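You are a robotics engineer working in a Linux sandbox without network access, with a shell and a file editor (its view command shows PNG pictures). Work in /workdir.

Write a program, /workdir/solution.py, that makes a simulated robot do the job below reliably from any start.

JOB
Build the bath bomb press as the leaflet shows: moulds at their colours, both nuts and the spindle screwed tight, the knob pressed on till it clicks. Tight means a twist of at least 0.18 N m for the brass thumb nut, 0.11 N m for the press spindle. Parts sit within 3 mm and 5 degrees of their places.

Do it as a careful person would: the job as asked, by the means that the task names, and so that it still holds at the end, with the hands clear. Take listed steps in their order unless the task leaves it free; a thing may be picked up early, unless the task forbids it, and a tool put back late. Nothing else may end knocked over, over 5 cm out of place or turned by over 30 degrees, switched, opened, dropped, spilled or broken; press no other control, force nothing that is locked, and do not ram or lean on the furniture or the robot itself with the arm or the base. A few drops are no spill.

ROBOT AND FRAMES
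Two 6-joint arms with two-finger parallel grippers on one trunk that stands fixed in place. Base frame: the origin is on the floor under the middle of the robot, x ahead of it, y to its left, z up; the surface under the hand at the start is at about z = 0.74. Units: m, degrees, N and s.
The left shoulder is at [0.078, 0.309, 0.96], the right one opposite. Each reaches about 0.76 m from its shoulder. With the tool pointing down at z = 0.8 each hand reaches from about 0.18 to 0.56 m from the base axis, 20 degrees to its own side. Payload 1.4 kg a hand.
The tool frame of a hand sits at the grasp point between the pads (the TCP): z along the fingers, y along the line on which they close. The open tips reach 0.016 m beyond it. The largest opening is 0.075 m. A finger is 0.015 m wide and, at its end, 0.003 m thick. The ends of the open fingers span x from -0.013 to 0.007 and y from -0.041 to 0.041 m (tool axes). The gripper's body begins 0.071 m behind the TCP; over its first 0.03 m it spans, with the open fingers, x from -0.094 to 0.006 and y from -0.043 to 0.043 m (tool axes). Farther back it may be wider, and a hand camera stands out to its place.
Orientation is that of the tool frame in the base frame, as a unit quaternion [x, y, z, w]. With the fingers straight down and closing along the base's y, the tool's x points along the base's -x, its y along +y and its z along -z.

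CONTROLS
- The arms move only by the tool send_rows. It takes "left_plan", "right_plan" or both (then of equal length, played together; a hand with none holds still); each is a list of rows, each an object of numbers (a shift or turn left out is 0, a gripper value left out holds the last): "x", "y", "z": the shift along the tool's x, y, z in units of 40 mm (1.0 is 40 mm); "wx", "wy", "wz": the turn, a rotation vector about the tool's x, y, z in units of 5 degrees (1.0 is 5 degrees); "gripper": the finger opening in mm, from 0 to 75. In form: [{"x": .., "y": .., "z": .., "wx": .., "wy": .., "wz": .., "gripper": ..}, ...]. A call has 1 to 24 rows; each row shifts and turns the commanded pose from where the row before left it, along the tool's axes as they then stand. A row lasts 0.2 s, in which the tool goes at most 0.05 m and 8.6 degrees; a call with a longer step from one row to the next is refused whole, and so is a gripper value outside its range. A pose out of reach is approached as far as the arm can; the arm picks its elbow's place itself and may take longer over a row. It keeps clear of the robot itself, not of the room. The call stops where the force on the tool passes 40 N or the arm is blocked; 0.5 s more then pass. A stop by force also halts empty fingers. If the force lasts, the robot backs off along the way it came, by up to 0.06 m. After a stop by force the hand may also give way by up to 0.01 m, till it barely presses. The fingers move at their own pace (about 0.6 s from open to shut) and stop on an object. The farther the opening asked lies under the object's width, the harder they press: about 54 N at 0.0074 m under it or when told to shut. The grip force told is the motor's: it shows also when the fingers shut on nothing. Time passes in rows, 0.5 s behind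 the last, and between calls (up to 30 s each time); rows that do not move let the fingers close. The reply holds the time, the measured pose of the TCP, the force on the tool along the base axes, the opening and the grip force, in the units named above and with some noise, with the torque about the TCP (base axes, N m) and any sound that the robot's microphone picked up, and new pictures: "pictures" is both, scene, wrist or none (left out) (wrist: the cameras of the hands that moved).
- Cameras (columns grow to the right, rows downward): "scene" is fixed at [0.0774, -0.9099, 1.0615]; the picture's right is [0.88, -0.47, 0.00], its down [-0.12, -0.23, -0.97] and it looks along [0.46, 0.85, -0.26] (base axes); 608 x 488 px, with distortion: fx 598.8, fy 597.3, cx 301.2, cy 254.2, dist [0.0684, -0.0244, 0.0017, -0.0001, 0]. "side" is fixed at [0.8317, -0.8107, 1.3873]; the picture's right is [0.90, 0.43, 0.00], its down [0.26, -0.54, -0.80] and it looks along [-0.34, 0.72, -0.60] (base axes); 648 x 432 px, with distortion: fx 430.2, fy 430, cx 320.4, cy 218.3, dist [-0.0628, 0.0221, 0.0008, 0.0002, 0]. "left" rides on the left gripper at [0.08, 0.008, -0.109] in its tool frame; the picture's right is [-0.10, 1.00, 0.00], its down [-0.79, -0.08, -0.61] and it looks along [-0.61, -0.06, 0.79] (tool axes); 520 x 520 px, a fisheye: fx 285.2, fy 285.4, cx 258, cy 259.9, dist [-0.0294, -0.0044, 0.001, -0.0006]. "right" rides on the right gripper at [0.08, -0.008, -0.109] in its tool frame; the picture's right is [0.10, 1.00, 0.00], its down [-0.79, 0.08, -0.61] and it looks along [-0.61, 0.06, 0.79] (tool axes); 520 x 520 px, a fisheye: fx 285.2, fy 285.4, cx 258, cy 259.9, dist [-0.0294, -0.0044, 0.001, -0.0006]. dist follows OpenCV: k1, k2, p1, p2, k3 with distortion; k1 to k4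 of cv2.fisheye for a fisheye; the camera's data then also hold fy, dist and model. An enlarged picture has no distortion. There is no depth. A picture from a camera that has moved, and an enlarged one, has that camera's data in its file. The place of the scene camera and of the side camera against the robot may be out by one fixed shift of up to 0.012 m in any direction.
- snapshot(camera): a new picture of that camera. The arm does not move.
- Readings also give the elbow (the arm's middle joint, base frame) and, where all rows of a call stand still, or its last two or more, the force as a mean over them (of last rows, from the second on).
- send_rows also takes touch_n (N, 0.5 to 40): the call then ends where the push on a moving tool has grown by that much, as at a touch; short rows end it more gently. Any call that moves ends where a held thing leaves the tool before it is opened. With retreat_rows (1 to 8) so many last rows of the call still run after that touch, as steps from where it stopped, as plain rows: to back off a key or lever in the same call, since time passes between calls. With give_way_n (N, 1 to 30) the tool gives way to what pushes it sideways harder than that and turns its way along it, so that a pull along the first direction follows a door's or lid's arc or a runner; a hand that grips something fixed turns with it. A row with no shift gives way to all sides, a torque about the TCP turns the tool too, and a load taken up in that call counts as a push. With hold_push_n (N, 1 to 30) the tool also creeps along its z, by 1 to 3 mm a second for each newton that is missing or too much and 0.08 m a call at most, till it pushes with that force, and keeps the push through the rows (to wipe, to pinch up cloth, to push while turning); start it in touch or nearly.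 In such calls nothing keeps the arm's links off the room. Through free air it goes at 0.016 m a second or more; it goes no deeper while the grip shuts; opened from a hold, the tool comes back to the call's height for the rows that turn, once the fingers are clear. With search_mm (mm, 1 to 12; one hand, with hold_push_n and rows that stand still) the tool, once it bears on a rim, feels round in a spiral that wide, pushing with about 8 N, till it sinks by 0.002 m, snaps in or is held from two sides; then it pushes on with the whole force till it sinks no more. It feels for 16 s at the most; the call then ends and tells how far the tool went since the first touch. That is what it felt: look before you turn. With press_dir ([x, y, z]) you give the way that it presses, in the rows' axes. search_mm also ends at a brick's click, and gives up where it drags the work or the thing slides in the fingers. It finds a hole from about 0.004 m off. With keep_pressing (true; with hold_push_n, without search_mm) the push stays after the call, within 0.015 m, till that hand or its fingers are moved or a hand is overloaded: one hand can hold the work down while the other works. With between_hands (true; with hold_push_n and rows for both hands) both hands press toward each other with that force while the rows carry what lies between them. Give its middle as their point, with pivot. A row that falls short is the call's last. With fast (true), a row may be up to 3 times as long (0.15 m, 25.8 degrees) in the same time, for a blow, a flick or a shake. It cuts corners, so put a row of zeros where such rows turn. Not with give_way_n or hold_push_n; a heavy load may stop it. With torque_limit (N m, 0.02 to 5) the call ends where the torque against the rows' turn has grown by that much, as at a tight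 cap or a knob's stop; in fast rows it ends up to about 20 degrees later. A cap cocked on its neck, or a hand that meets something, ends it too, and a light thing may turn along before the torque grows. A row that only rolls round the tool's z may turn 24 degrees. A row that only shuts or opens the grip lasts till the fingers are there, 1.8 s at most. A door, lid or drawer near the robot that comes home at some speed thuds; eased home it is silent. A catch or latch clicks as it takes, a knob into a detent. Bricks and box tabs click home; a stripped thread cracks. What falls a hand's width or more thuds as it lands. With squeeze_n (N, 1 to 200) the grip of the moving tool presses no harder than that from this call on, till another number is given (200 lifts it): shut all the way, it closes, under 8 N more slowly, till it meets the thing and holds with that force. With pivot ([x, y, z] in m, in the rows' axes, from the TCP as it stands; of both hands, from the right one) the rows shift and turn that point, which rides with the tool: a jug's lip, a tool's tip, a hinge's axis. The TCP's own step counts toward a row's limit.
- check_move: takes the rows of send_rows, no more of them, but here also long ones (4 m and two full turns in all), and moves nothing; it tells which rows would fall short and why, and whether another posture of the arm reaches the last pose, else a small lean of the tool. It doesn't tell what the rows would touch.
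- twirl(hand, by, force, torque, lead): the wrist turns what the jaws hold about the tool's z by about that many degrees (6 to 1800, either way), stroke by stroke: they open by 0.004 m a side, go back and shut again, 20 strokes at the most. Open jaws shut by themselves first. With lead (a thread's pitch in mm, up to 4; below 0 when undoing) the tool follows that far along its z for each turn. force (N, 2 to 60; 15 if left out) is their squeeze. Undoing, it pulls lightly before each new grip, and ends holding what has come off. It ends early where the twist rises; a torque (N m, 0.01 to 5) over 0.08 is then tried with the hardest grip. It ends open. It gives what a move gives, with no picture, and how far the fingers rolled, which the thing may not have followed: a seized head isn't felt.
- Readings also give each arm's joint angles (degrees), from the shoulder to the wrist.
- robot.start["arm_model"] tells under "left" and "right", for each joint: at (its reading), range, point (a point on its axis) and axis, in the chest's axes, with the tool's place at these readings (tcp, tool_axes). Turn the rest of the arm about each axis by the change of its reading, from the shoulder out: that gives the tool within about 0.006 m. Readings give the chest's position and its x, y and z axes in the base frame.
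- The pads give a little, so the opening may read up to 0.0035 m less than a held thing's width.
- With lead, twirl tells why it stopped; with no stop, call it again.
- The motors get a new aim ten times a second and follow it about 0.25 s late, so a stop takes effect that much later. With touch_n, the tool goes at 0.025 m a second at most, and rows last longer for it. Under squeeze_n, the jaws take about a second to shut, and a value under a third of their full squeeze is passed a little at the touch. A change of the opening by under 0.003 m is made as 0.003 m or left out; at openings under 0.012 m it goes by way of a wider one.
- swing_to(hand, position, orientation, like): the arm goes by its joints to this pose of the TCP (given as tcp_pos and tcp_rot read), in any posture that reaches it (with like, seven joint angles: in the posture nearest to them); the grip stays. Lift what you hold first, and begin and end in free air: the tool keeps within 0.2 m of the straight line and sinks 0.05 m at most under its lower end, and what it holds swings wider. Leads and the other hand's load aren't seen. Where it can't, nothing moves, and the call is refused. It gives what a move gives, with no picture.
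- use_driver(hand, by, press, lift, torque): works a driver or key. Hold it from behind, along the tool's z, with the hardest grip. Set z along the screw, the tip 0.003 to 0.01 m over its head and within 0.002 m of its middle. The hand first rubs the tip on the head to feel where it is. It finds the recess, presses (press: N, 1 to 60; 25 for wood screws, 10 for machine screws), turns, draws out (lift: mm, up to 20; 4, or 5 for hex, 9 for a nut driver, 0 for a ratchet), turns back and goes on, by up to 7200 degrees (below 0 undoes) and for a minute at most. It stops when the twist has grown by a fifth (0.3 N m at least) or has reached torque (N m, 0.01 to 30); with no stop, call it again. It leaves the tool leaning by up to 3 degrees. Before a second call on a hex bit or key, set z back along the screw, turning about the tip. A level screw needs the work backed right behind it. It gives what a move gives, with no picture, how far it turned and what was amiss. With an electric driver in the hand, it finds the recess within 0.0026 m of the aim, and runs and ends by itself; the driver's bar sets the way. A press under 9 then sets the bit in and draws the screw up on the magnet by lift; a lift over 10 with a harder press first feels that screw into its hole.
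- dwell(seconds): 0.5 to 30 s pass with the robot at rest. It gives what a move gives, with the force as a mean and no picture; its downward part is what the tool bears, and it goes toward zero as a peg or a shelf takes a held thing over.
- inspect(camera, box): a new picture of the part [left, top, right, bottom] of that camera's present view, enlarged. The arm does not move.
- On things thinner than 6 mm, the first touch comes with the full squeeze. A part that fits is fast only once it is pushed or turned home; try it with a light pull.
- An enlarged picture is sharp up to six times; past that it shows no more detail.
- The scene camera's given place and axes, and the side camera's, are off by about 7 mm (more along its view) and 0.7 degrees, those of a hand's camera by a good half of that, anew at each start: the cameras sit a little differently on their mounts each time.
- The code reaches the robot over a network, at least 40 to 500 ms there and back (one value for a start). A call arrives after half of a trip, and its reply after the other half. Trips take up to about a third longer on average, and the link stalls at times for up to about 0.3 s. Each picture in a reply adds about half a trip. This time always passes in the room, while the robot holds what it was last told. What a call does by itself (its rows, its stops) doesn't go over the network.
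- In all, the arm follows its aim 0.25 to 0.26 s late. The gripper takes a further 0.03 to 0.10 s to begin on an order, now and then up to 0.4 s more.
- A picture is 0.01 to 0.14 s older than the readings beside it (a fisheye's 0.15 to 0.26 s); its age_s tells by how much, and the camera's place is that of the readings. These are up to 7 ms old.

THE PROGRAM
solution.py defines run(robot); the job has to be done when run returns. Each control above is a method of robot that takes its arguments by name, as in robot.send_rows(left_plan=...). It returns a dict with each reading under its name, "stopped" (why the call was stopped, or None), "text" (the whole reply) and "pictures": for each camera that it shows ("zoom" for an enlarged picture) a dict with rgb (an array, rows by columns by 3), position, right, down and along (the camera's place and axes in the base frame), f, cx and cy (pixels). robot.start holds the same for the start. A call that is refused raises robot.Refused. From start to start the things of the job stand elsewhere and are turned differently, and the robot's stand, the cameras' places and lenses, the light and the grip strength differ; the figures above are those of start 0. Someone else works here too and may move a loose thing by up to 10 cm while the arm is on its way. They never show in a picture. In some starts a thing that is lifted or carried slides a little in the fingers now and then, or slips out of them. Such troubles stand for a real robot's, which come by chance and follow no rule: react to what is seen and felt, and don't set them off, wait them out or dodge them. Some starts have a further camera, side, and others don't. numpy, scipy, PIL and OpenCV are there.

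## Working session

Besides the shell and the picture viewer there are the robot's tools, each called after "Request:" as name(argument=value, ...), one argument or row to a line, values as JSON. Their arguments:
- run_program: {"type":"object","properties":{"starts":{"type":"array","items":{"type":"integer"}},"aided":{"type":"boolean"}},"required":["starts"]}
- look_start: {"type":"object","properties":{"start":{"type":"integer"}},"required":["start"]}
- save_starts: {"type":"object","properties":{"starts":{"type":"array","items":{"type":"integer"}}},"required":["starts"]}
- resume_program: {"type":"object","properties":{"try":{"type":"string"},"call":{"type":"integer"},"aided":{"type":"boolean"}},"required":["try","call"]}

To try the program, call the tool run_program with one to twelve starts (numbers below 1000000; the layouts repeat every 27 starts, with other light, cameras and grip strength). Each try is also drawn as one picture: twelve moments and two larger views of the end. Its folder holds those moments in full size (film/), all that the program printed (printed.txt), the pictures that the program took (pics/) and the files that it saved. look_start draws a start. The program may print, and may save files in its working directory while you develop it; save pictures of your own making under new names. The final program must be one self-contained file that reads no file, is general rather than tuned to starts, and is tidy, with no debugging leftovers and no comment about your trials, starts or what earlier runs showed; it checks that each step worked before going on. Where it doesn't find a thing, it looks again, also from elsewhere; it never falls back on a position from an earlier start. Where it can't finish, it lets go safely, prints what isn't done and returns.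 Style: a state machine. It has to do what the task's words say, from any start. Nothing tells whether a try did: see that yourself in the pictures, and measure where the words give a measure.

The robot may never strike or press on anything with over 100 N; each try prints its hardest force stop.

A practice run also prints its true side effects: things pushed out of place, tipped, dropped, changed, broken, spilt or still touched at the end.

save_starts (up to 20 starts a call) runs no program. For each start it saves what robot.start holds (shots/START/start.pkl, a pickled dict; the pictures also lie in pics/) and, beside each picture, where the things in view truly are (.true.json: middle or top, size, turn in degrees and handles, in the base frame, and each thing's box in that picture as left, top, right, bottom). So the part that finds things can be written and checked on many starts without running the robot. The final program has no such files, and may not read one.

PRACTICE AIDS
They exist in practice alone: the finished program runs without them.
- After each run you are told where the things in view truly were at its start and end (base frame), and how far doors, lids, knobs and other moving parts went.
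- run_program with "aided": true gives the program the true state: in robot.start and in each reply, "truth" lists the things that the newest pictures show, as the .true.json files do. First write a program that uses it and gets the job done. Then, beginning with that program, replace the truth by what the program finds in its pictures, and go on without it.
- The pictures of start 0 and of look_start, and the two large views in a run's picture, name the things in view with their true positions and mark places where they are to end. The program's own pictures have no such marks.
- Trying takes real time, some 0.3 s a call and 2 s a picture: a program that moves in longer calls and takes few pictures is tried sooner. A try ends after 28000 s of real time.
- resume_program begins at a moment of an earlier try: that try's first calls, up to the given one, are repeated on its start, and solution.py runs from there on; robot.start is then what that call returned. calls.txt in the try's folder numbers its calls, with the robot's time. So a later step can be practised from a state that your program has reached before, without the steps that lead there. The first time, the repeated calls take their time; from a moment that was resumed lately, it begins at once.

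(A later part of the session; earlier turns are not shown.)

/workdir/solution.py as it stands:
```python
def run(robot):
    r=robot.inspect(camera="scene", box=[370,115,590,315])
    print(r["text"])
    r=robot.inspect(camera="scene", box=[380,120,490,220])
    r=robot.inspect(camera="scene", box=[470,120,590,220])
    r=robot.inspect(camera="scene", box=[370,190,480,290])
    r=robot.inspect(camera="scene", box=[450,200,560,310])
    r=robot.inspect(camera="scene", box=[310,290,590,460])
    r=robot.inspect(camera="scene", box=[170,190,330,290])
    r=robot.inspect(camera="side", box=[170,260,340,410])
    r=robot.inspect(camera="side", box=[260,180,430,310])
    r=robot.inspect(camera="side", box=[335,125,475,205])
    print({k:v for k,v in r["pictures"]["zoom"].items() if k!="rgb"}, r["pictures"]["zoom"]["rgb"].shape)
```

View /workdir/runs/003_start0/film.png

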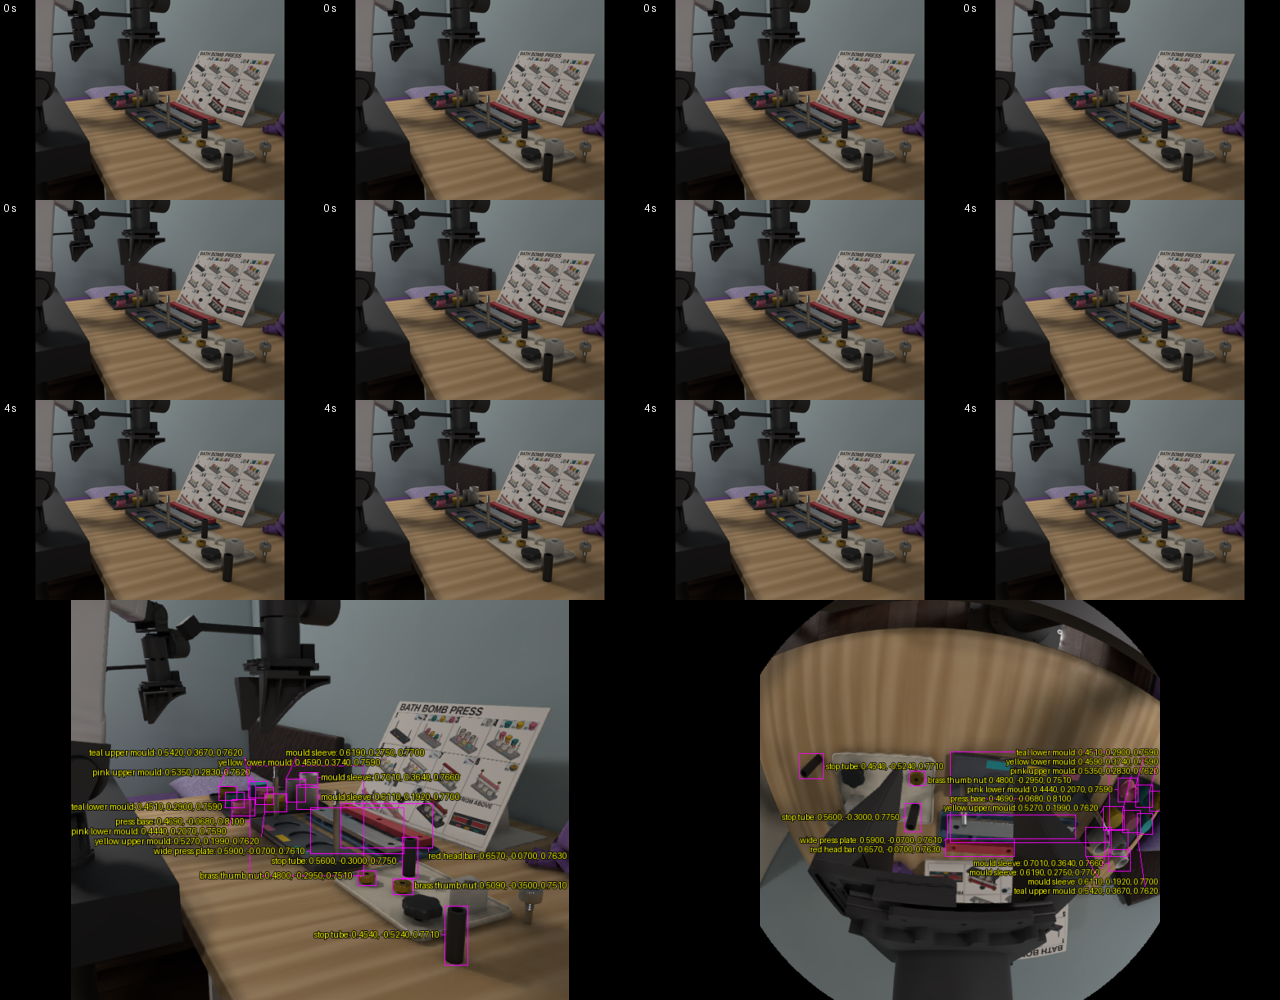

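View /workdir/runs/003_start0/pics/001_zoom.png

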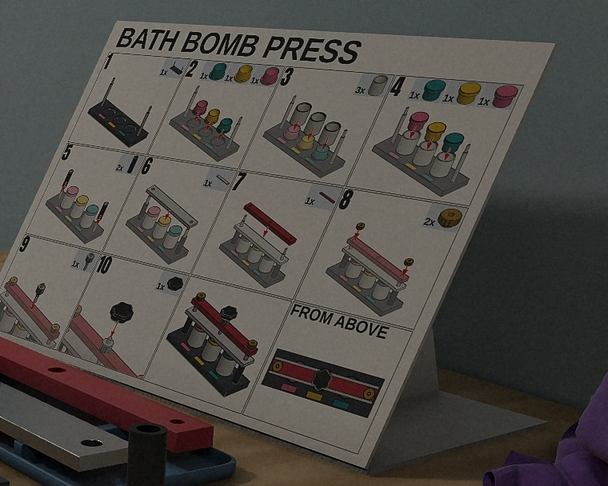

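View /workdir/runs/003_start0/pics/006_zoom.png

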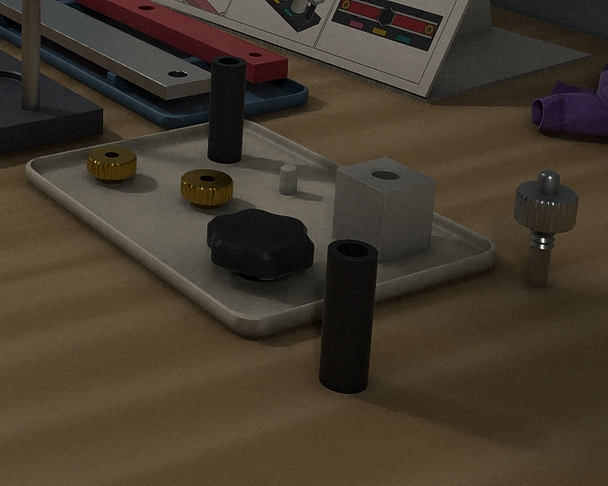

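View /workdir/runs/003_start0/pics/008_zoom.png

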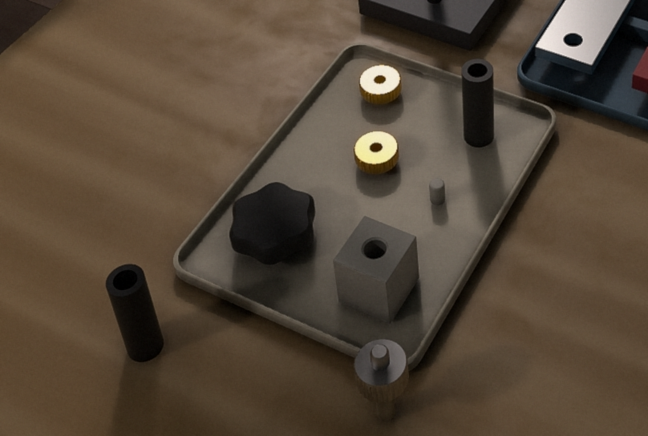

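View /workdir/runs/003_start0/pics/009_zoom.png

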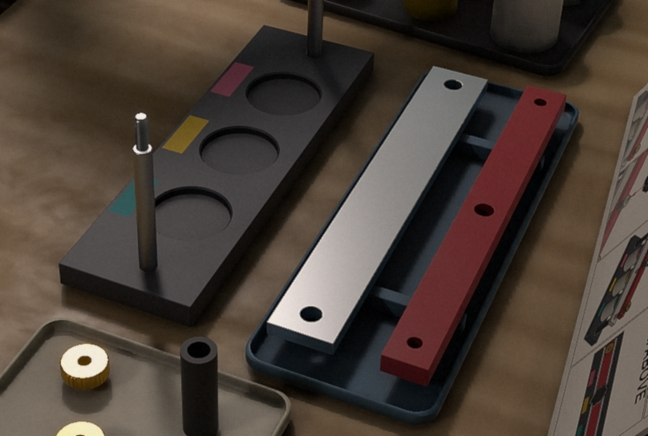

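View /workdir/runs/003_start0/pics/010_zoom.png

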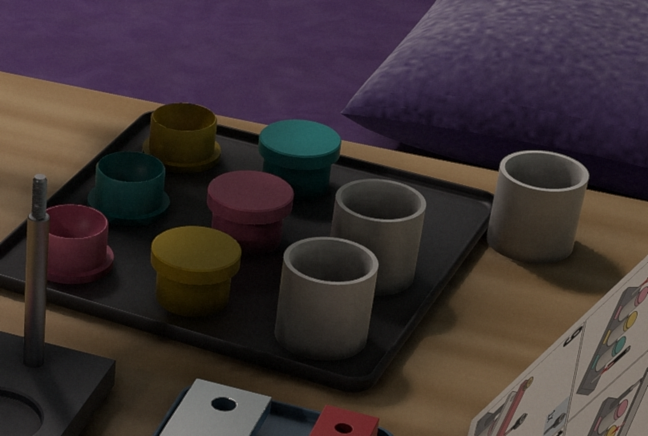

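```bash
cd /workdir; python3 -c "
import cv2,numpy as np
ims=[cv2.imread(f'runs/003_start0/pics/00{i}_zoom.png') for i in (2,3,4,5)]
ims=[cv2.resize(i,(700,620)) for i in ims]
m=np.vstack([np.hstack(ims[:2]),np.hstack(ims[2:])])
m=np.clip(m*2.0,0,255).astype('uint8')
cv2.imwrite('v/a.png',m)
"
```

```text
(no output)
```

View /workdir/v/a.png

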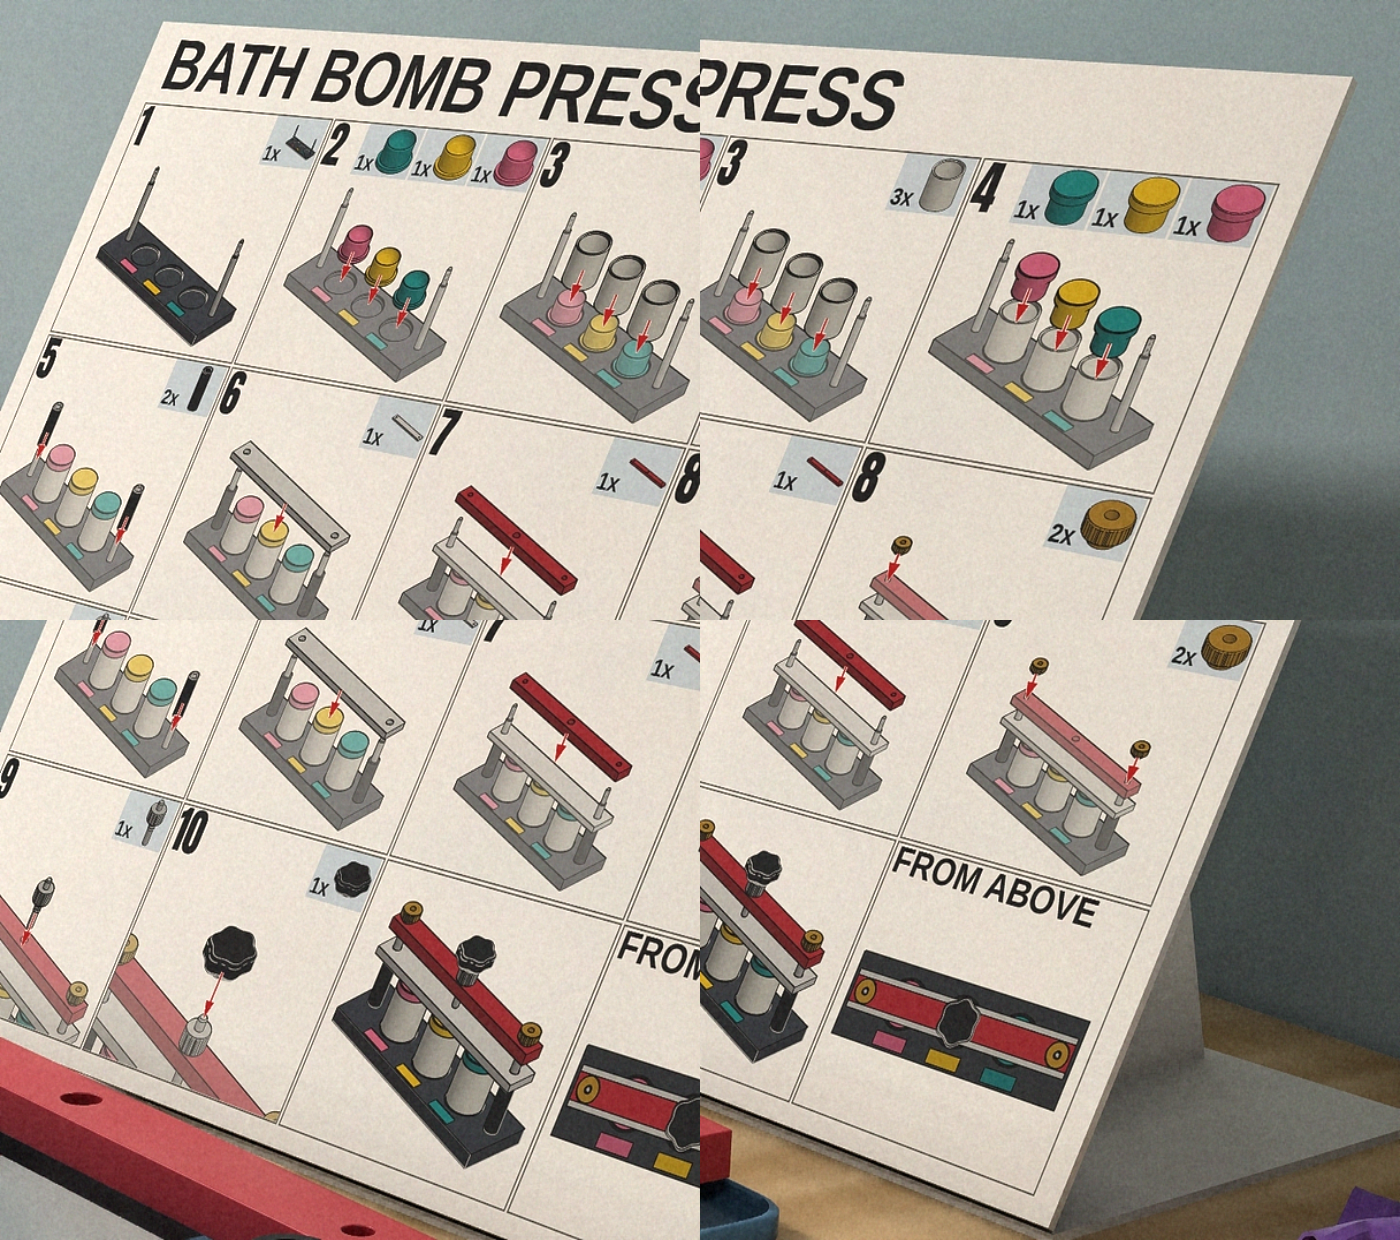

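```bash
cd /workdir; cat > truth.py <<'EOF'
import json,glob
def things(s):
    th={}
    for f in glob.glob(f'/workdir/shots/{s}/pics/*.true.json'):
        for t in json.load(open(f))['things']:
            th[(t['name'],tuple(t['centre']))]=t
    return [th[k] for k in sorted(th)]
EOF
python3 -c "
from truth import *
ab={'brass thumb nut':'N','mould sleeve':'S','pink lower mould':'pL','pink upper mould':'pU','teal lower mould':'tL','teal upper mould':'tU','yellow lower mould':'yL','yellow upper mould':'yU','press base':'B','red head bar':'H','wide press plate':'P','stop tube':'T'}
for s in range(27):
    o=[]
    for t in things(s):
        n=ab.get(t['name'],t['name'])
        c=t['centre']
        x=f'{n}({c[0]*1000:.0f},{c[1]*1000:.0f}'
        if n in 'BHP': x+=f',z{c[2]*1000:.0f},y{t[\"yaw\"]:.0f}'
        if t['tilt']: x+=f',TILT{t[\"tilt\"]}'
        o.append(x+')')
    print(s,' '.join(o))
"
```

```text
0 N(480,-295) N(509,-350) S(611,192) S(619,275) S(701,364) pL(444,207) pU(535,283) B(469,-68,z810,y-90) H(657,-70,z763,y-90) T(454,-524) T(560,-300) tL(451,290) tU(542,367) P(590,-70,z761,y-90) yL(459,374) yU(527,199)
1 N(480,-405) N(480,-345) S(608,205) S(610,121) S(704,197) pL(442,117) pU(524,203) B(475,-128,z810,y-96) H(696,-164,z755,y-90,TILT90) T(560,-350) T(618,-425) tL(440,201) tU(509,356) P(590,-120,z761,y-90) yL(438,285) yU(526,119)
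2 N(458,-383) N(480,-295) S(629,166) S(629,250) S(698,400) pL(461,166) pU(545,250) B(490,-70,z810,y-90) H(668,-147,z762,y-86,TILT4) T(557,-492) T(560,-300) tL(461,250) tU(545,334) P(590,-70,z761,y-90) yL(461,334) yU(545,166)
3 N(453,-412) N(480,-295) S(629,166) S(629,250) S(704,303) pL(461,166) pU(545,250) B(471,-80,z810,y-83) H(657,-70,z763,y-90) T(560,-300) T(591,-410) tL(461,250) tU(549,416) P(590,-70,z761,y-90) yL(461,334) yU(545,166)
4 N(480,-355) N(480,-295) S(573,419) S(629,166) S(635,276) pL(461,166) pU(530,237) B(490,-70,z810,y-90) H(657,-70,z763,y-90) T(560,-360) T(560,-300) tL(461,250) tU(545,334) P(590,-70,z761,y-90) yL(461,334) yU(545,166)
5 N(480,-395) N(517,-443) S(629,66) S(629,150) S(629,234) pL(461,66) pU(545,150) B(481,-161,z810,y-92) H(657,-170,z763,y-90) T(479,-609) T(560,-400) tL(461,150) tU(532,316) P(590,-170,z761,y-90) yL(461,234) yU(545,66)
6 N(480,-305) N(480,-245) S(629,216) S(629,300) S(709,451) pL(461,216) pU(545,300) B(472,-31,z810,y-88) H(657,-20,z763,y-90) T(520,-458) T(560,-250) tL(461,300) tU(545,384) P(590,-20,z761,y-90) yL(461,384) yU(545,216)
7 N(480,-245) N(524,-371) S(506,468) S(629,216) S(645,321) pL(461,216) pU(545,300) B(474,-20,z810,y-88) H(657,-20,z763,y-90) T(560,-310) T(560,-250) tL(461,300) tU(545,384) P(590,-20,z761,y-90) yL(461,384) yU(545,216)
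8 N(480,-295) N(500,-353) S(629,166) S(640,314) S(648,418) pL(461,166) pU(545,250) B(474,-65,z810,y-92) H(657,-70,z763,y-90) T(491,-574) T(560,-300) tL(461,250) tU(544,354) P(590,-70,z761,y-90) yL(461,334) yU(545,166)
9 N(453,-409) N(480,-295) S(621,351) S(631,276) S(638,195) pL(463,174) pU(542,262) B(490,-58,z810,y-89) H(657,-70,z763,y-90) T(560,-300) T(597,-359,TILT79) tL(458,257) tU(537,346) P(590,-70,z761,y-90) yL(453,341) yU(547,179)
10 N(480,-405) N(480,-345) S(629,200) S(644,116) S(709,302) pL(461,116) pU(539,225) B(469,-130,z810,y-89) H(657,-120,z763,y-90) T(527,-598) T(560,-350) tL(461,200) tU(552,357) P(590,-120,z761,y-90) yL(461,284) yU(545,116)
11 N(483,-417) N(483,-357) S(608,211) S(611,127) S(705,314) pL(443,122) pU(524,208) B(489,-113,z810,y-88) H(657,-120,z763,y-90) T(561,-615) T(563,-362) tL(440,206) tU(522,292) P(590,-120,z761,y-90) yL(438,290) yU(527,124)
12 N(480,-355) N(480,-295) S(629,166) S(629,250) S(705,411) pL(461,166) pU(545,250) B(480,-59,z810,y-91) H(657,-70,z763,y-90) T(560,-300) T(573,-378) tL(461,250) tU(545,334) P(590,-70,z761,y-90) yL(461,334) yU(545,166)
13 N(480,-295) N(497,-346) S(629,166) S(629,250) S(629,334) pL(461,166) pU(545,250) B(465,-74,z810,y-93) H(657,-70,z763,y-90) T(560,-300) T(614,-498) tL(461,250) tU(516,416) P(590,-70,z761,y-90) yL(461,334) yU(545,166)
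14 N(451,-356,TILT5) N(480,-295) S(627,417) S(629,166) S(644,272) pL(461,166) pU(545,250) B(469,-65,z810,y-94) H(657,-70,z763,y-90) T(560,-300) T(609,-511) tL(461,250) tU(545,334) P(590,-70,z761,y-90) yL(461,334) yU(545,166)
15 N(480,-405) N(480,-345) S(547,276) S(629,116) S(629,200) pL(461,116) pU(545,200) B(465,-114,z810,y-91) H(657,-120,z763,y-90) T(494,-602) T(560,-350) tL(461,200) tU(524,368) P(590,-120,z761,y-90) yL(461,284) yU(549,105)
16 N(480,-355) N(480,-295) S(499,418) S(629,166) S(629,250) pL(461,166) pU(545,250) B(490,-70,z810,y-90) H(646,-118,z763,y88) T(560,-300) T(562,-514) tL(461,250) tU(545,334) P(590,-70,z761,y-90) yL(461,334) yU(545,166)
17 N(477,-299) N(507,-351) S(627,349) S(629,250) S(642,168) pL(461,166) pU(545,250) B(475,-79,z810,y-87) H(657,-70,z763,y-90) T(557,-303) T(558,-363) tL(461,250) tU(493,416) P(590,-70,z761,y-90) yL(461,334) yU(545,166)
18 N(480,-387) N(480,-295) S(629,166) S(629,250) S(640,416) pL(461,166) pU(538,259) B(475,-62,z810,y-87) H(657,-70,z763,y-90) T(477,-458) T(560,-300) tL(461,250) tU(531,417) P(590,-70,z761,y-90) yL(461,334) yU(554,179)
19 N(474,-370) N(484,-432) S(630,121) S(633,205) S(636,289) pL(463,127) pU(549,208) B(468,-125,z810,y-87) H(657,-120,z763,y-90) T(532,-483) T(554,-378) tL(465,211) tU(616,365) P(590,-120,z761,y-90) yL(468,295) yU(547,124)
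20 N(480,-355) N(480,-295) S(555,419) S(628,314) S(629,166) pL(461,166) pU(545,250) B(467,-82,z810,y-87) H(657,-70,z763,y-90) T(560,-300) T(586,-342) tL(461,250) tU(545,334) P(590,-70,z761,y-90) yL(461,334) yU(545,166)
21 N(480,-355) N(480,-295) S(629,166) S(636,284) S(705,372) pL(461,166) pU(545,250) B(492,-62,z810,y-90) H(657,-70,z763,y-90) T(560,-300) T(565,-383) tL(461,250) tU(545,419) P(590,-70,z761,y-90) yL(461,334) yU(545,166)
22 N(480,-395) N(516,-449) S(622,193) S(629,66) S(707,259) pL(461,66) pU(545,150) B(490,-170,z810,y-90) H(657,-170,z763,y-90) T(555,-496) T(560,-400) tL(461,150) tU(515,315) P(590,-170,z761,y-90) yL(461,234) yU(545,66)
23 N(468,-423) N(480,-295) S(629,166) S(629,250) S(662,408) pL(461,166) pU(545,250) B(472,-67,z810,y-93) H(657,-70,z763,y-90) T(552,-394) T(560,-300) tL(461,250) tU(555,411) P(590,-70,z761,y-90) yL(461,334) yU(545,166)
24 N(480,-355) N(480,-295) S(629,166) S(644,245) S(677,413) pL(461,166) pU(545,250) B(450,-67,z810,y83) H(663,-47,z763,y93) T(560,-300) T(589,-510) tL(461,250) tU(481,412) P(590,-70,z761,y-90) yL(461,334) yU(545,166)
25 N(480,-395) N(501,-510) S(617,75) S(621,159) S(710,206) pL(449,83) pU(537,163) B(446,-158,z810,y-99) H(666,-195,z763,y-86) T(530,-443) T(560,-400) tL(453,167) tU(542,247) P(590,-170,z761,y-90) yL(458,251) yU(533,79)
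26 N(496,-311) N(497,-371) S(629,166) S(629,250) S(644,337) pL(461,166) pU(545,250) B(476,-62,z810,y-88) H(657,-70,z763,y-90) T(529,-555) T(576,-315) tL(461,250) tU(553,417) P(590,-70,z761,y-90) yL(461,334) yU(545,166)
```

```bash
cd /workdir; cat > cam.py <<'EOF'
import numpy as np, cv2
def project(c,P):
    P=np.atleast_2d(P)-c['position']
    X=np.stack([P@c['right'],P@c['down'],P@c['along']],-1)
    m=c.get('model')
    fy=c.get('fy',c['f'])
    if m=='fisheye':
        r=np.hypot(X[...,0],X[...,1]); th=np.arctan2(r,X[...,2]); k=c['dist']
        d=th*(1+k[0]*th**2+k[1]*th**4+k[2]*th**6+k[3]*th**8)/np.maximum(r,1e-9)
        u,v=X[...,0]*d,X[...,1]*d
    else:
        u,v=X[...,0]/X[...,2],X[...,1]/X[...,2]
        if m=='radial':
            k=c['dist']; r2=u*u+v*v; g=1+k[0]*r2+k[1]*r2*r2+k[4]*r2**3
            u,v=u*g+2*k[2]*u*v+k[3]*(r2+2*u*u), v*g+k[2]*(r2+2*v*v)+2*k[3]*u*v
    return np.stack([u*c['f']+c['cx'],v*fy+c['cy']],-1)
def ortho(c,x0,x1,y0,y1,z,res):
    xs=np.arange(x1,x0,-res); ys=np.arange(y1,y0,-res)
    X,Y=np.meshgrid(xs,ys,indexing='ij')
    P=np.stack([X,Y,np.full_like(X,z)],-1)
    uv=project(c,P).astype('float32')
    return cv2.remap(c['rgb'],uv[...,0],uv[...,1],cv2.INTER_CUBIC)
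EOF
python3 -c "
import pickle,cv2,numpy as np
from cam import *
for g in range(3):
    ims=[]
    for s in range(g*9,g*9+9):
        d=pickle.load(open(f'shots/{s}/start.pkl','rb'))
        im=ortho(d['pictures']['side'],0.3,0.9,-0.7,0.55,0.755,0.002)
        im=np.clip(im*(95/im.mean()),0,255).astype('uint8')
        cv2.putText(im,str(s),(5,20),0,0.7,(255,255,0),2)
        ims.append(im)
    m=np.vstack([np.hstack(ims[i*3:i*3+3]) for i in range(3)])
    cv2.imwrite(f'v/lay{g}.png',m[...,::-1])
"
```

```text
(no output)
```

View /workdir/v/lay0.png

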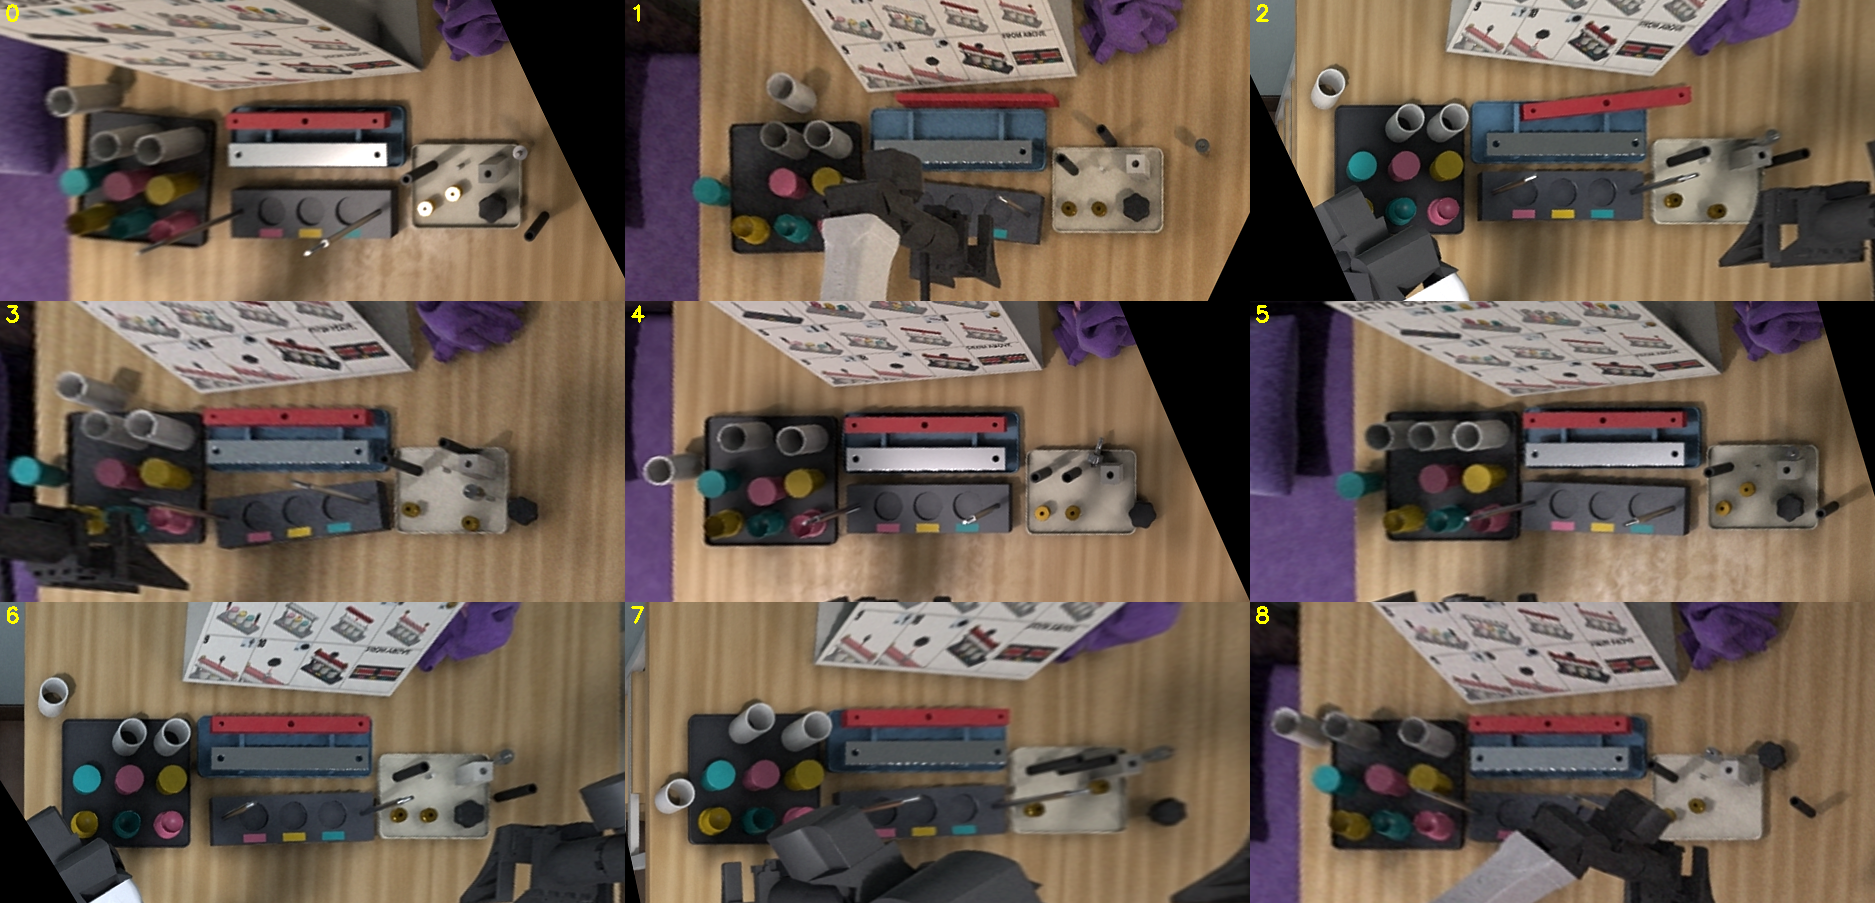

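View /workdir/v/lay1.png

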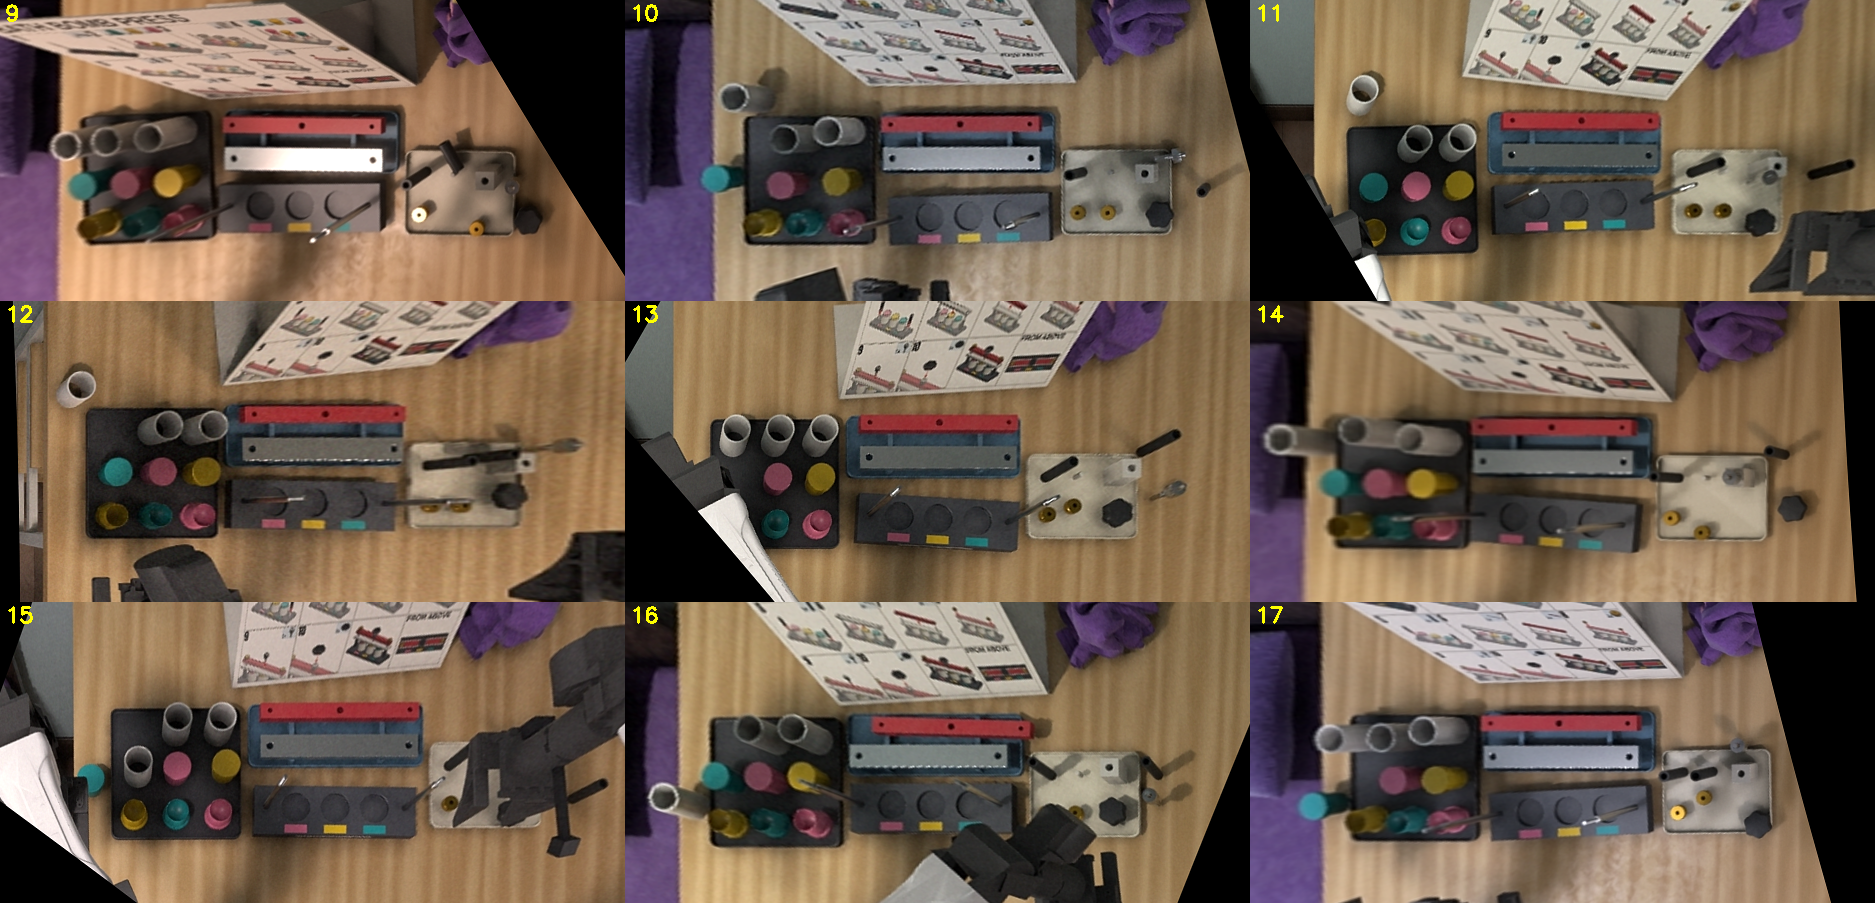

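View /workdir/v/lay2.png

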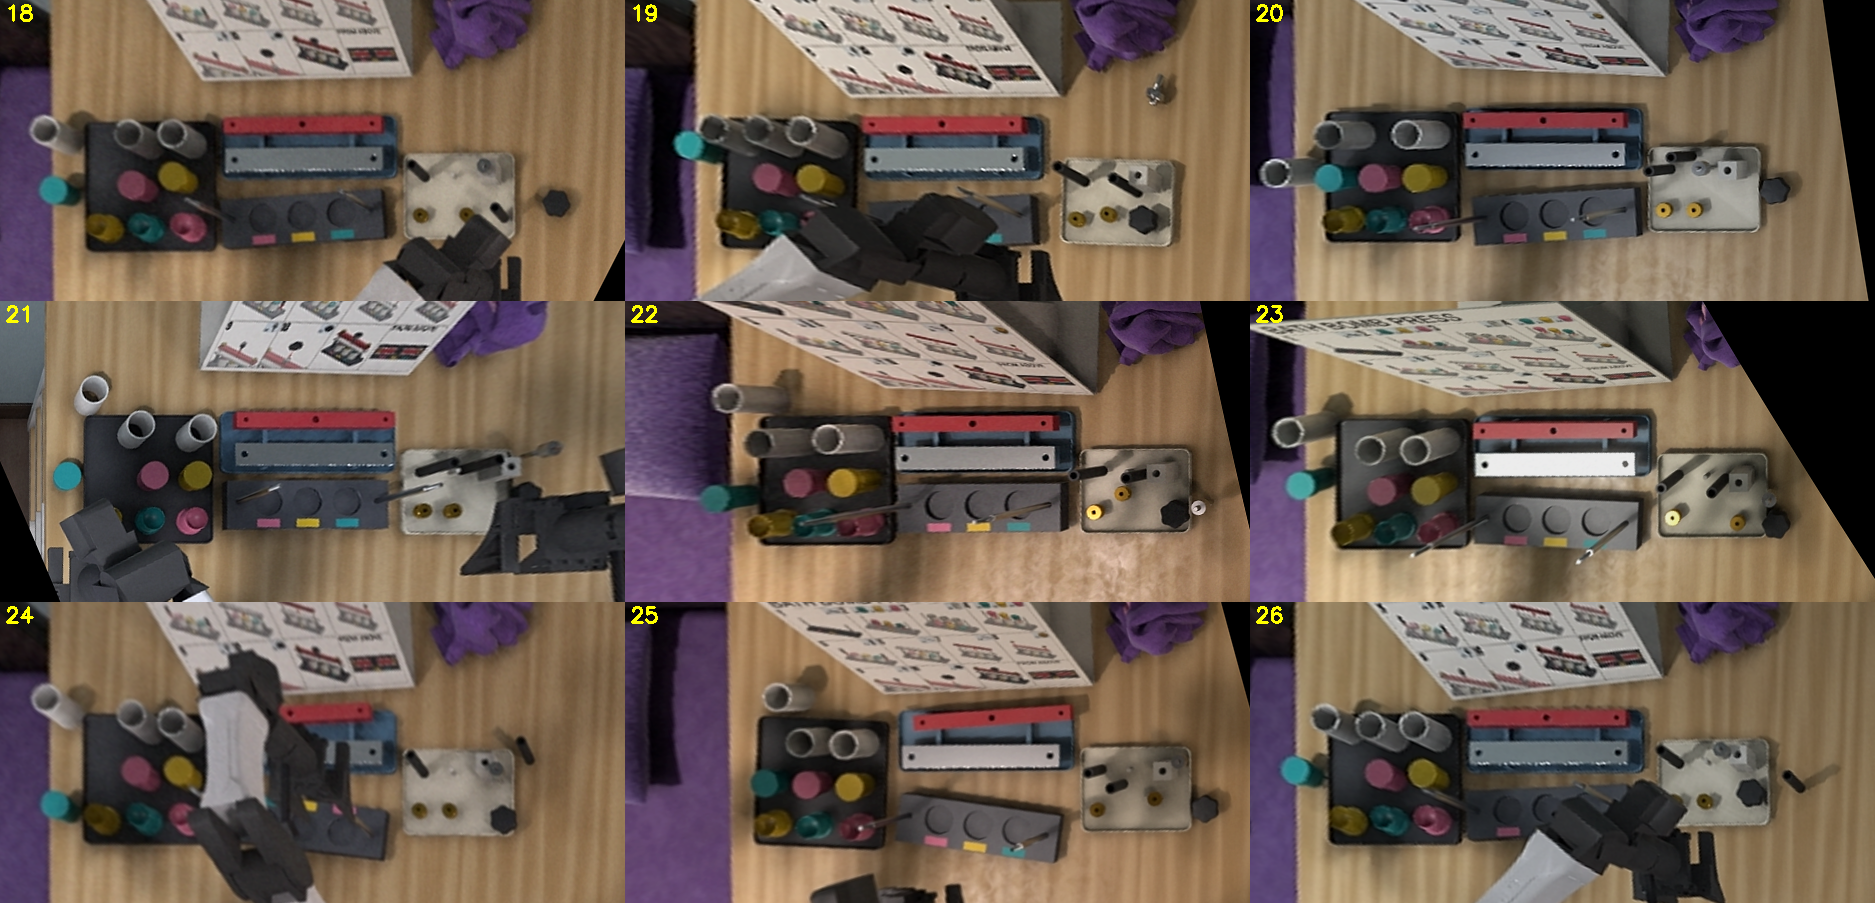

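```bash
cd /workdir; cat > kin.py <<'EOF'
import numpy as np
from scipy.spatial.transform import Rotation as Rot
JI=[0,1,3,4,5,6]
def rv(v):
    v=np.asarray(v,float); a=np.sqrt(v@v)
    K=np.array([[0,-v[2],v[1]],[v[2],0,-v[0]],[-v[1],v[0],0]])
    if a<1e-9: return np.eye(3)+K
    return np.eye(3)+np.sin(a)/a*K+(1-np.cos(a))/a/a*K@K
def lg(R): return Rot.from_matrix(R).as_rotvec()
class Kin:
    def __init__(s,start,side):
        m=start['arm_model'][side]
        s.c=np.array(start['chest position'])
        s.q0=np.radians(m['at'])[JI]; s.rng=np.radians(m['range'])[JI]
        s.pt=np.array(m['point'])[JI]+s.c; ax=np.array(m['axis'])[JI]; s.ax=ax/np.linalg.norm(ax,axis=1)[:,None]
        s.p0=np.array(m['tcp'])+s.c; s.R0=Rot.from_matrix(np.array(m['tool_axes']).T).as_matrix()
    def fk(s,q,full=False):
        R=np.eye(3); t=np.zeros(3); A=[];P=[]
        for i in range(6):
            A.append(R@s.ax[i]); P.append(R@s.pt[i]+t)
            Ri=rv(s.ax[i]*(q[i]-s.q0[i])); t=R@(s.pt[i]-Ri@s.pt[i])+t; R=R@Ri
        p=R@s.p0+t; R=R@s.R0
        if full: return p,R,np.array(A),np.array(P)
        return p,R
    def jac(s,q):
        p,R,A,P=s.fk(q,True)
        return p,R,np.vstack([np.cross(A,p-P).T,A.T])
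    def ik(s,p,R,q=None,n=60):
        q=(s.q0 if q is None else q).copy()
        for _ in range(n):
            pp,RR,J=s.jac(q); e=np.r_[p-pp,0.2*lg(R@RR.T)]; J[3:]*=0.2
            if np.abs(e).max()<2e-5: break
            d=J.T@np.linalg.solve(J@J.T+(1e-5+0.02*e@e)*np.eye(6),e)
            q=np.clip(q+d*min(1,0.4/np.abs(d).max()),s.rng[:,0],s.rng[:,1])
        return q,np.linalg.norm(e)
def tool(yaw,tilt=0,lean=0):
    """yaw: heading the camera looks along (deg); tilt: fingers forward"""
    D=np.diag([-1.,1,-1])
    return rv([0,0,np.radians(yaw)])@rv([np.radians(lean),0,0])@rv([0,-np.radians(tilt),0])@D
EOF
python3 -c "
import pickle,numpy as np
from kin import *
np.set_printoptions(precision=4,suppress=True,linewidth=150)
d=pickle.load(open('shots/0/start.pkl','rb'))
for side in ('left','right'):
    k=Kin(d,side)
    p,R,A,P=k.fk(np.radians([0,0,90,90,90,0]),True)
    print(side,p,R,A,P,sep='\n')
k=Kin(d,'left')
for s in range(1,8):
    d2=pickle.load(open(f'shots/{s}/start.pkl','rb'))
    for side in ('left','right'):
        k=Kin(d,side); q=np.radians(d2['arm_model'][side]['at'])[JI]
        p,R=k.fk(q); print(s,side,(p-d2[side+'_tcp_pos'])*1000,np.degrees(lg(R@Rot.from_quat(d2[side+'_tcp_rot']).as_matrix().T)),end=' ')
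        c=d2['pictures'][side]; Rt=Kin(d2,side).R0
        print(Rt.T@(c['position']-d2[side+'_tcp_pos']),Rt.T@c['along'],c['f'],c['cx'],c['cy'])
k=Kin(d,'left')
for z in (0.78,0.85,0.92):
  for tilt in (0,10,20,30,40,50,-15,-30):
    o=[]
    for roll in (0,45,70,90,110):
        best=0
        for r in np.arange(0.42,0.8,0.01):
            q,e=k.ik(np.array([0.06+r,0.3,z]),tool(roll,tilt),n=40)
            if e<1e-3 and q[2]<np.radians(160): best=r
        o.append(best)
    print(z,tilt,np.round(o,2))
"
```

```text
left
[0.2811 0.3    1.0435]
[[-1.     -0.0002  0.    ]
 [-0.0002  1.     -0.    ]
 [-0.     -0.     -1.    ]]
[[ 0.      0.     -1.    ]
 [-0.0001  1.      0.    ]
 [-0.0001  1.     -0.    ]
 [-0.0001  1.     -0.    ]
 [ 1.      0.      0.    ]
 [ 0.      0.      1.    ]]
[[0.0601 0.3    0.9189]
 [0.0801 0.3    0.9598]
 [0.0801 0.3    1.2238]
 [0.3251 0.3    1.2838]
 [0.3646 0.3    1.2098]
 [0.3251 0.3    1.1745]]
right
[ 0.2811 -0.3001  1.0435]
[[-1.     -0.0001 -0.0001]
 [-0.0001  1.     -0.0001]
 [ 0.0001 -0.0001 -1.    ]]
[[ 0.      0.      1.    ]
 [ 0.      1.      0.    ]
 [ 0.      1.     -0.    ]
 [ 0.      1.      0.    ]
 [-1.      0.      0.0001]
 [-0.0001 -0.0001 -1.    ]]
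[[ 0.0601 -0.3     0.9189]
 [ 0.0801 -0.3     0.9598]
 [ 0.0801 -0.3     1.2238]
 [ 0.3251 -0.3     1.2838]
 [ 0.3646 -0.3     1.2098]
 [ 0.3251 -0.3     1.1745]]
1 left [-0.0287  0.0397 -0.2672] [-0.0038 -0.0143  0.039 ] [ 0.0805  0.0071 -0.1094] [-0.6095 -0.0586  0.7906] 285.2 258.0 259.9
1 right [-0.0158 -0.1185 -0.1859] [-0.0532  0.0065  0.0394] [ 0.0804 -0.0073 -0.1097] [-0.6095  0.0608  0.7905] 285.2 258.0 259.9
2 left [ 0.0946  0.1339 -0.2228] [-0.0169  0.0351  0.0165] [ 0.0804  0.0073 -0.109 ] [-0.6089 -0.0587  0.7911] 285.2 258.0 259.9
2 right [ 0.1128 -0.1002 -0.3652] [-0.0759 -0.0161 -0.0358] [ 0.08   -0.0071 -0.1092] [-0.6088  0.0606  0.7909] 285.2 258.0 259.9
3 left [ 0.2996 -0.1019 -0.1021] [-0.0436  0.0248 -0.028 ] [ 0.0805  0.0085 -0.1095] [-0.6093 -0.0603  0.7906] 285.2 258.0 259.9
3 right [ 0.0432  0.0937 -0.2978] [0.0027 0.056  0.0145] [ 0.0792 -0.0084 -0.1091] [-0.6094  0.0592  0.7907] 285.2 258.0 259.9
4 left [ 0.302   0.027  -0.0643] [ 0.0291  0.0116 -0.0034] [ 0.0799  0.007  -0.1094] [-0.6099 -0.0583  0.7903] 285.2 258.0 259.9
4 right [-0.0254 -0.1753 -0.2161] [-0.004  -0.008  -0.0263] [ 0.0807 -0.0072 -0.109 ] [-0.6097  0.0606  0.7903] 285.2 258.0 259.9
5 left [ 0.1073 -0.1056 -0.2764] [-0.0419  0.0192  0.0172] [ 0.0806  0.0068 -0.1093] [-0.6083 -0.0593  0.7915] 285.2 258.0 259.9
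5 right [-0.0386 -0.0133 -0.2147] [-0.0563  0.0396  0.0087] [ 0.0802 -0.0069 -0.1094] [-0.608   0.0606  0.7916] 285.2 258.0 259.9
6 left [ 0.3191  0.1305 -0.1981] [-0.0275 -0.0301 -0.0642] [ 0.0792  0.0077 -0.1095] [-0.6091 -0.0586  0.791 ] 285.2 258.0 259.9
6 right [ 0.2052 -0.0825 -0.1956] [-0.0075  0.0059 -0.0303] [ 0.0806 -0.008  -0.1094] [-0.609   0.0608  0.7909] 285.2 258.0 259.9
7 left [ 0.2052 -0.0567 -0.1504] [-0.0206  0.024   0.0093] [ 0.0809  0.0076 -0.1095] [-0.6082 -0.0598  0.7916] 285.2 258.0 259.9
7 right [ 0.2125 -0.096  -0.1565] [-0.0063  0.0504 -0.0207] [ 0.0794 -0.0074 -0.1094] [-0.608   0.0597  0.7916] 285.2 258.0 259.9
0.78 0 [0.48 0.5  0.51 0.53 0.54]
0.78 10 [0.53 0.53 0.53 0.53 0.53]
0.78 20 [0.57 0.56 0.54 0.53 0.51]
0.78 30 [0.61 0.59 0.55 0.52 0.49]
0.78 40 [0.65 0.62 0.56 0.52 0.  ]
0.78 50 [0.69 0.64 0.57 0.5  0.  ]
0.78 -15 [0.42 0.45 0.48 0.52 0.56]
0.78 -30 [0.   0.   0.45 0.51 0.57]
0.85 0 [0.47 0.48 0.5  0.51 0.53]
0.85 10 [0.51 0.51 0.51 0.51 0.51]
0.85 20 [0.56 0.54 0.53 0.51 0.49]
0.85 30 [0.6  0.57 0.54 0.51 0.  ]
0.85 40 [0.64 0.6  0.55 0.5  0.  ]
0.85 50 [0.68 0.63 0.56 0.48 0.  ]
0.85 -15 [0.   0.43 0.47 0.51 0.55]
0.85 -30 [0.   0.   0.43 0.5  0.56]
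0.92 0 [0.44 0.45 0.46 0.48 0.49]
0.92 10 [0.49 0.49 0.48 0.48 0.47]
0.92 20 [0.53 0.52 0.5  0.47 0.44]
0.92 30 [0.58 0.55 0.52 0.47 0.  ]
0.92 40 [0.62 0.58 0.53 0.45 0.  ]
0.92 50 [0.67 0.62 0.54 0.42 0.  ]
0.92 -15 [0.   0.   0.43 0.48 0.52]
0.92 -30 [0.   0.   0.   0.47 0.54]
```

```bash
cd /workdir; cat > exp_head.py <<'EOF'
import pickle,os,time
np.set_printoptions(precision=2,suppress=True,linewidth=170)
LOG=[]
class Rec:
    def __init__(s,robot): s.r=robot; s.start=robot.start; s.Refused=robot.Refused; s.last=robot.start; s.tag=None; LOG.append(('start',{},robot.start,None))
    def __getattr__(s,n):
        def f(**k):
            r=getattr(s.r,n)(**k); LOG.append((n,k,r,s.tag))
            if 'left_tcp_pos' in r: s.last=r
            return r
        return f
def save(): pickle.dump(LOG,open('log.pkl','wb'))
class Arm:
    def __init__(s,rob,side):
        s.rob=rob; s.side=side; s.k=Kin(rob.start,side); s.p,s.R=s.read()
    def read(s):
        r=s.rob.last
        return np.array(r[s.side+'_tcp_pos']),Rot.from_quat(r[s.side+'_tcp_rot']).as_matrix()
    def q(s): return np.radians(s.rob.last[s.side+'_joint angles'])[JI]
    def rows(s,p,R,step=0.04,ang=8):
        d=np.asarray(p)-s.p; w=lg(s.R.T@R)
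        n=max(1,int(np.ceil(max(np.linalg.norm(d)/step,np.degrees(np.linalg.norm(w))/ang))))
        out=[]
        for i in range(n):
            t=(s.R@rv(w*i/n)).T@d/n/0.04; u=np.degrees(w)/n/5
            out.append(dict(x=t[0],y=t[1],z=t[2],wx=u[0],wy=u[1],wz=u[2]))
        s.p=np.array(p,float); s.R=R
        return [{k:float(v) for k,v in o.items()} for o in out]
    def go(s,p,R=None,step=0.04,**k):
        rows=s.rows(p,s.R if R is None else R,step)
        for i in range(0,len(rows),24):
            r=s.rob.send_rows(**{s.side+'_plan':rows[i:i+24]},**(k if i+24>=len(rows) else {}))
        return r
    def show(s,t=''):
        p,R=s.read(); r=s.rob.last
        print(t,'%.1f'%r['clock'],'cmd',s.p*1000,'err',(p-s.p)*1000,np.degrees(lg(R@s.R.T)),'F',np.array(r[s.side+'_contact_force']),'q',np.degrees(s.q()),r['stopped'])
EOF
cat > e1.py <<'EOF'
def run(robot):
    print(os.getcwd(),os.path.exists('/workdir/kin.py'))
    rob=Rec(robot); a=Arm(rob,'right')
    t=time.time()
    for i in range(3):
        r=a.go(a.p); a.show('still')
    print(r['text'])
    P=np.array([0.40,-0.2,0.93])
    a.go(P,tool(0)); a.show('go')
    for i in range(3):
        a.go(P); a.show('still')
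    for ax in range(3):
        for sgn in (1,-1,-1,1):
            for i in range(4):
                a.go(a.p+np.eye(3)[ax]*sgn*0.0015); a.show('step%d'%ax)
    print(time.time()-t)
    print(rob.check_move(right_plan=[dict(x=-10)])['text'])
    save()
EOF
cat kin.py exp_head.py e1.py > solution.py
```

```text
(no output)
```

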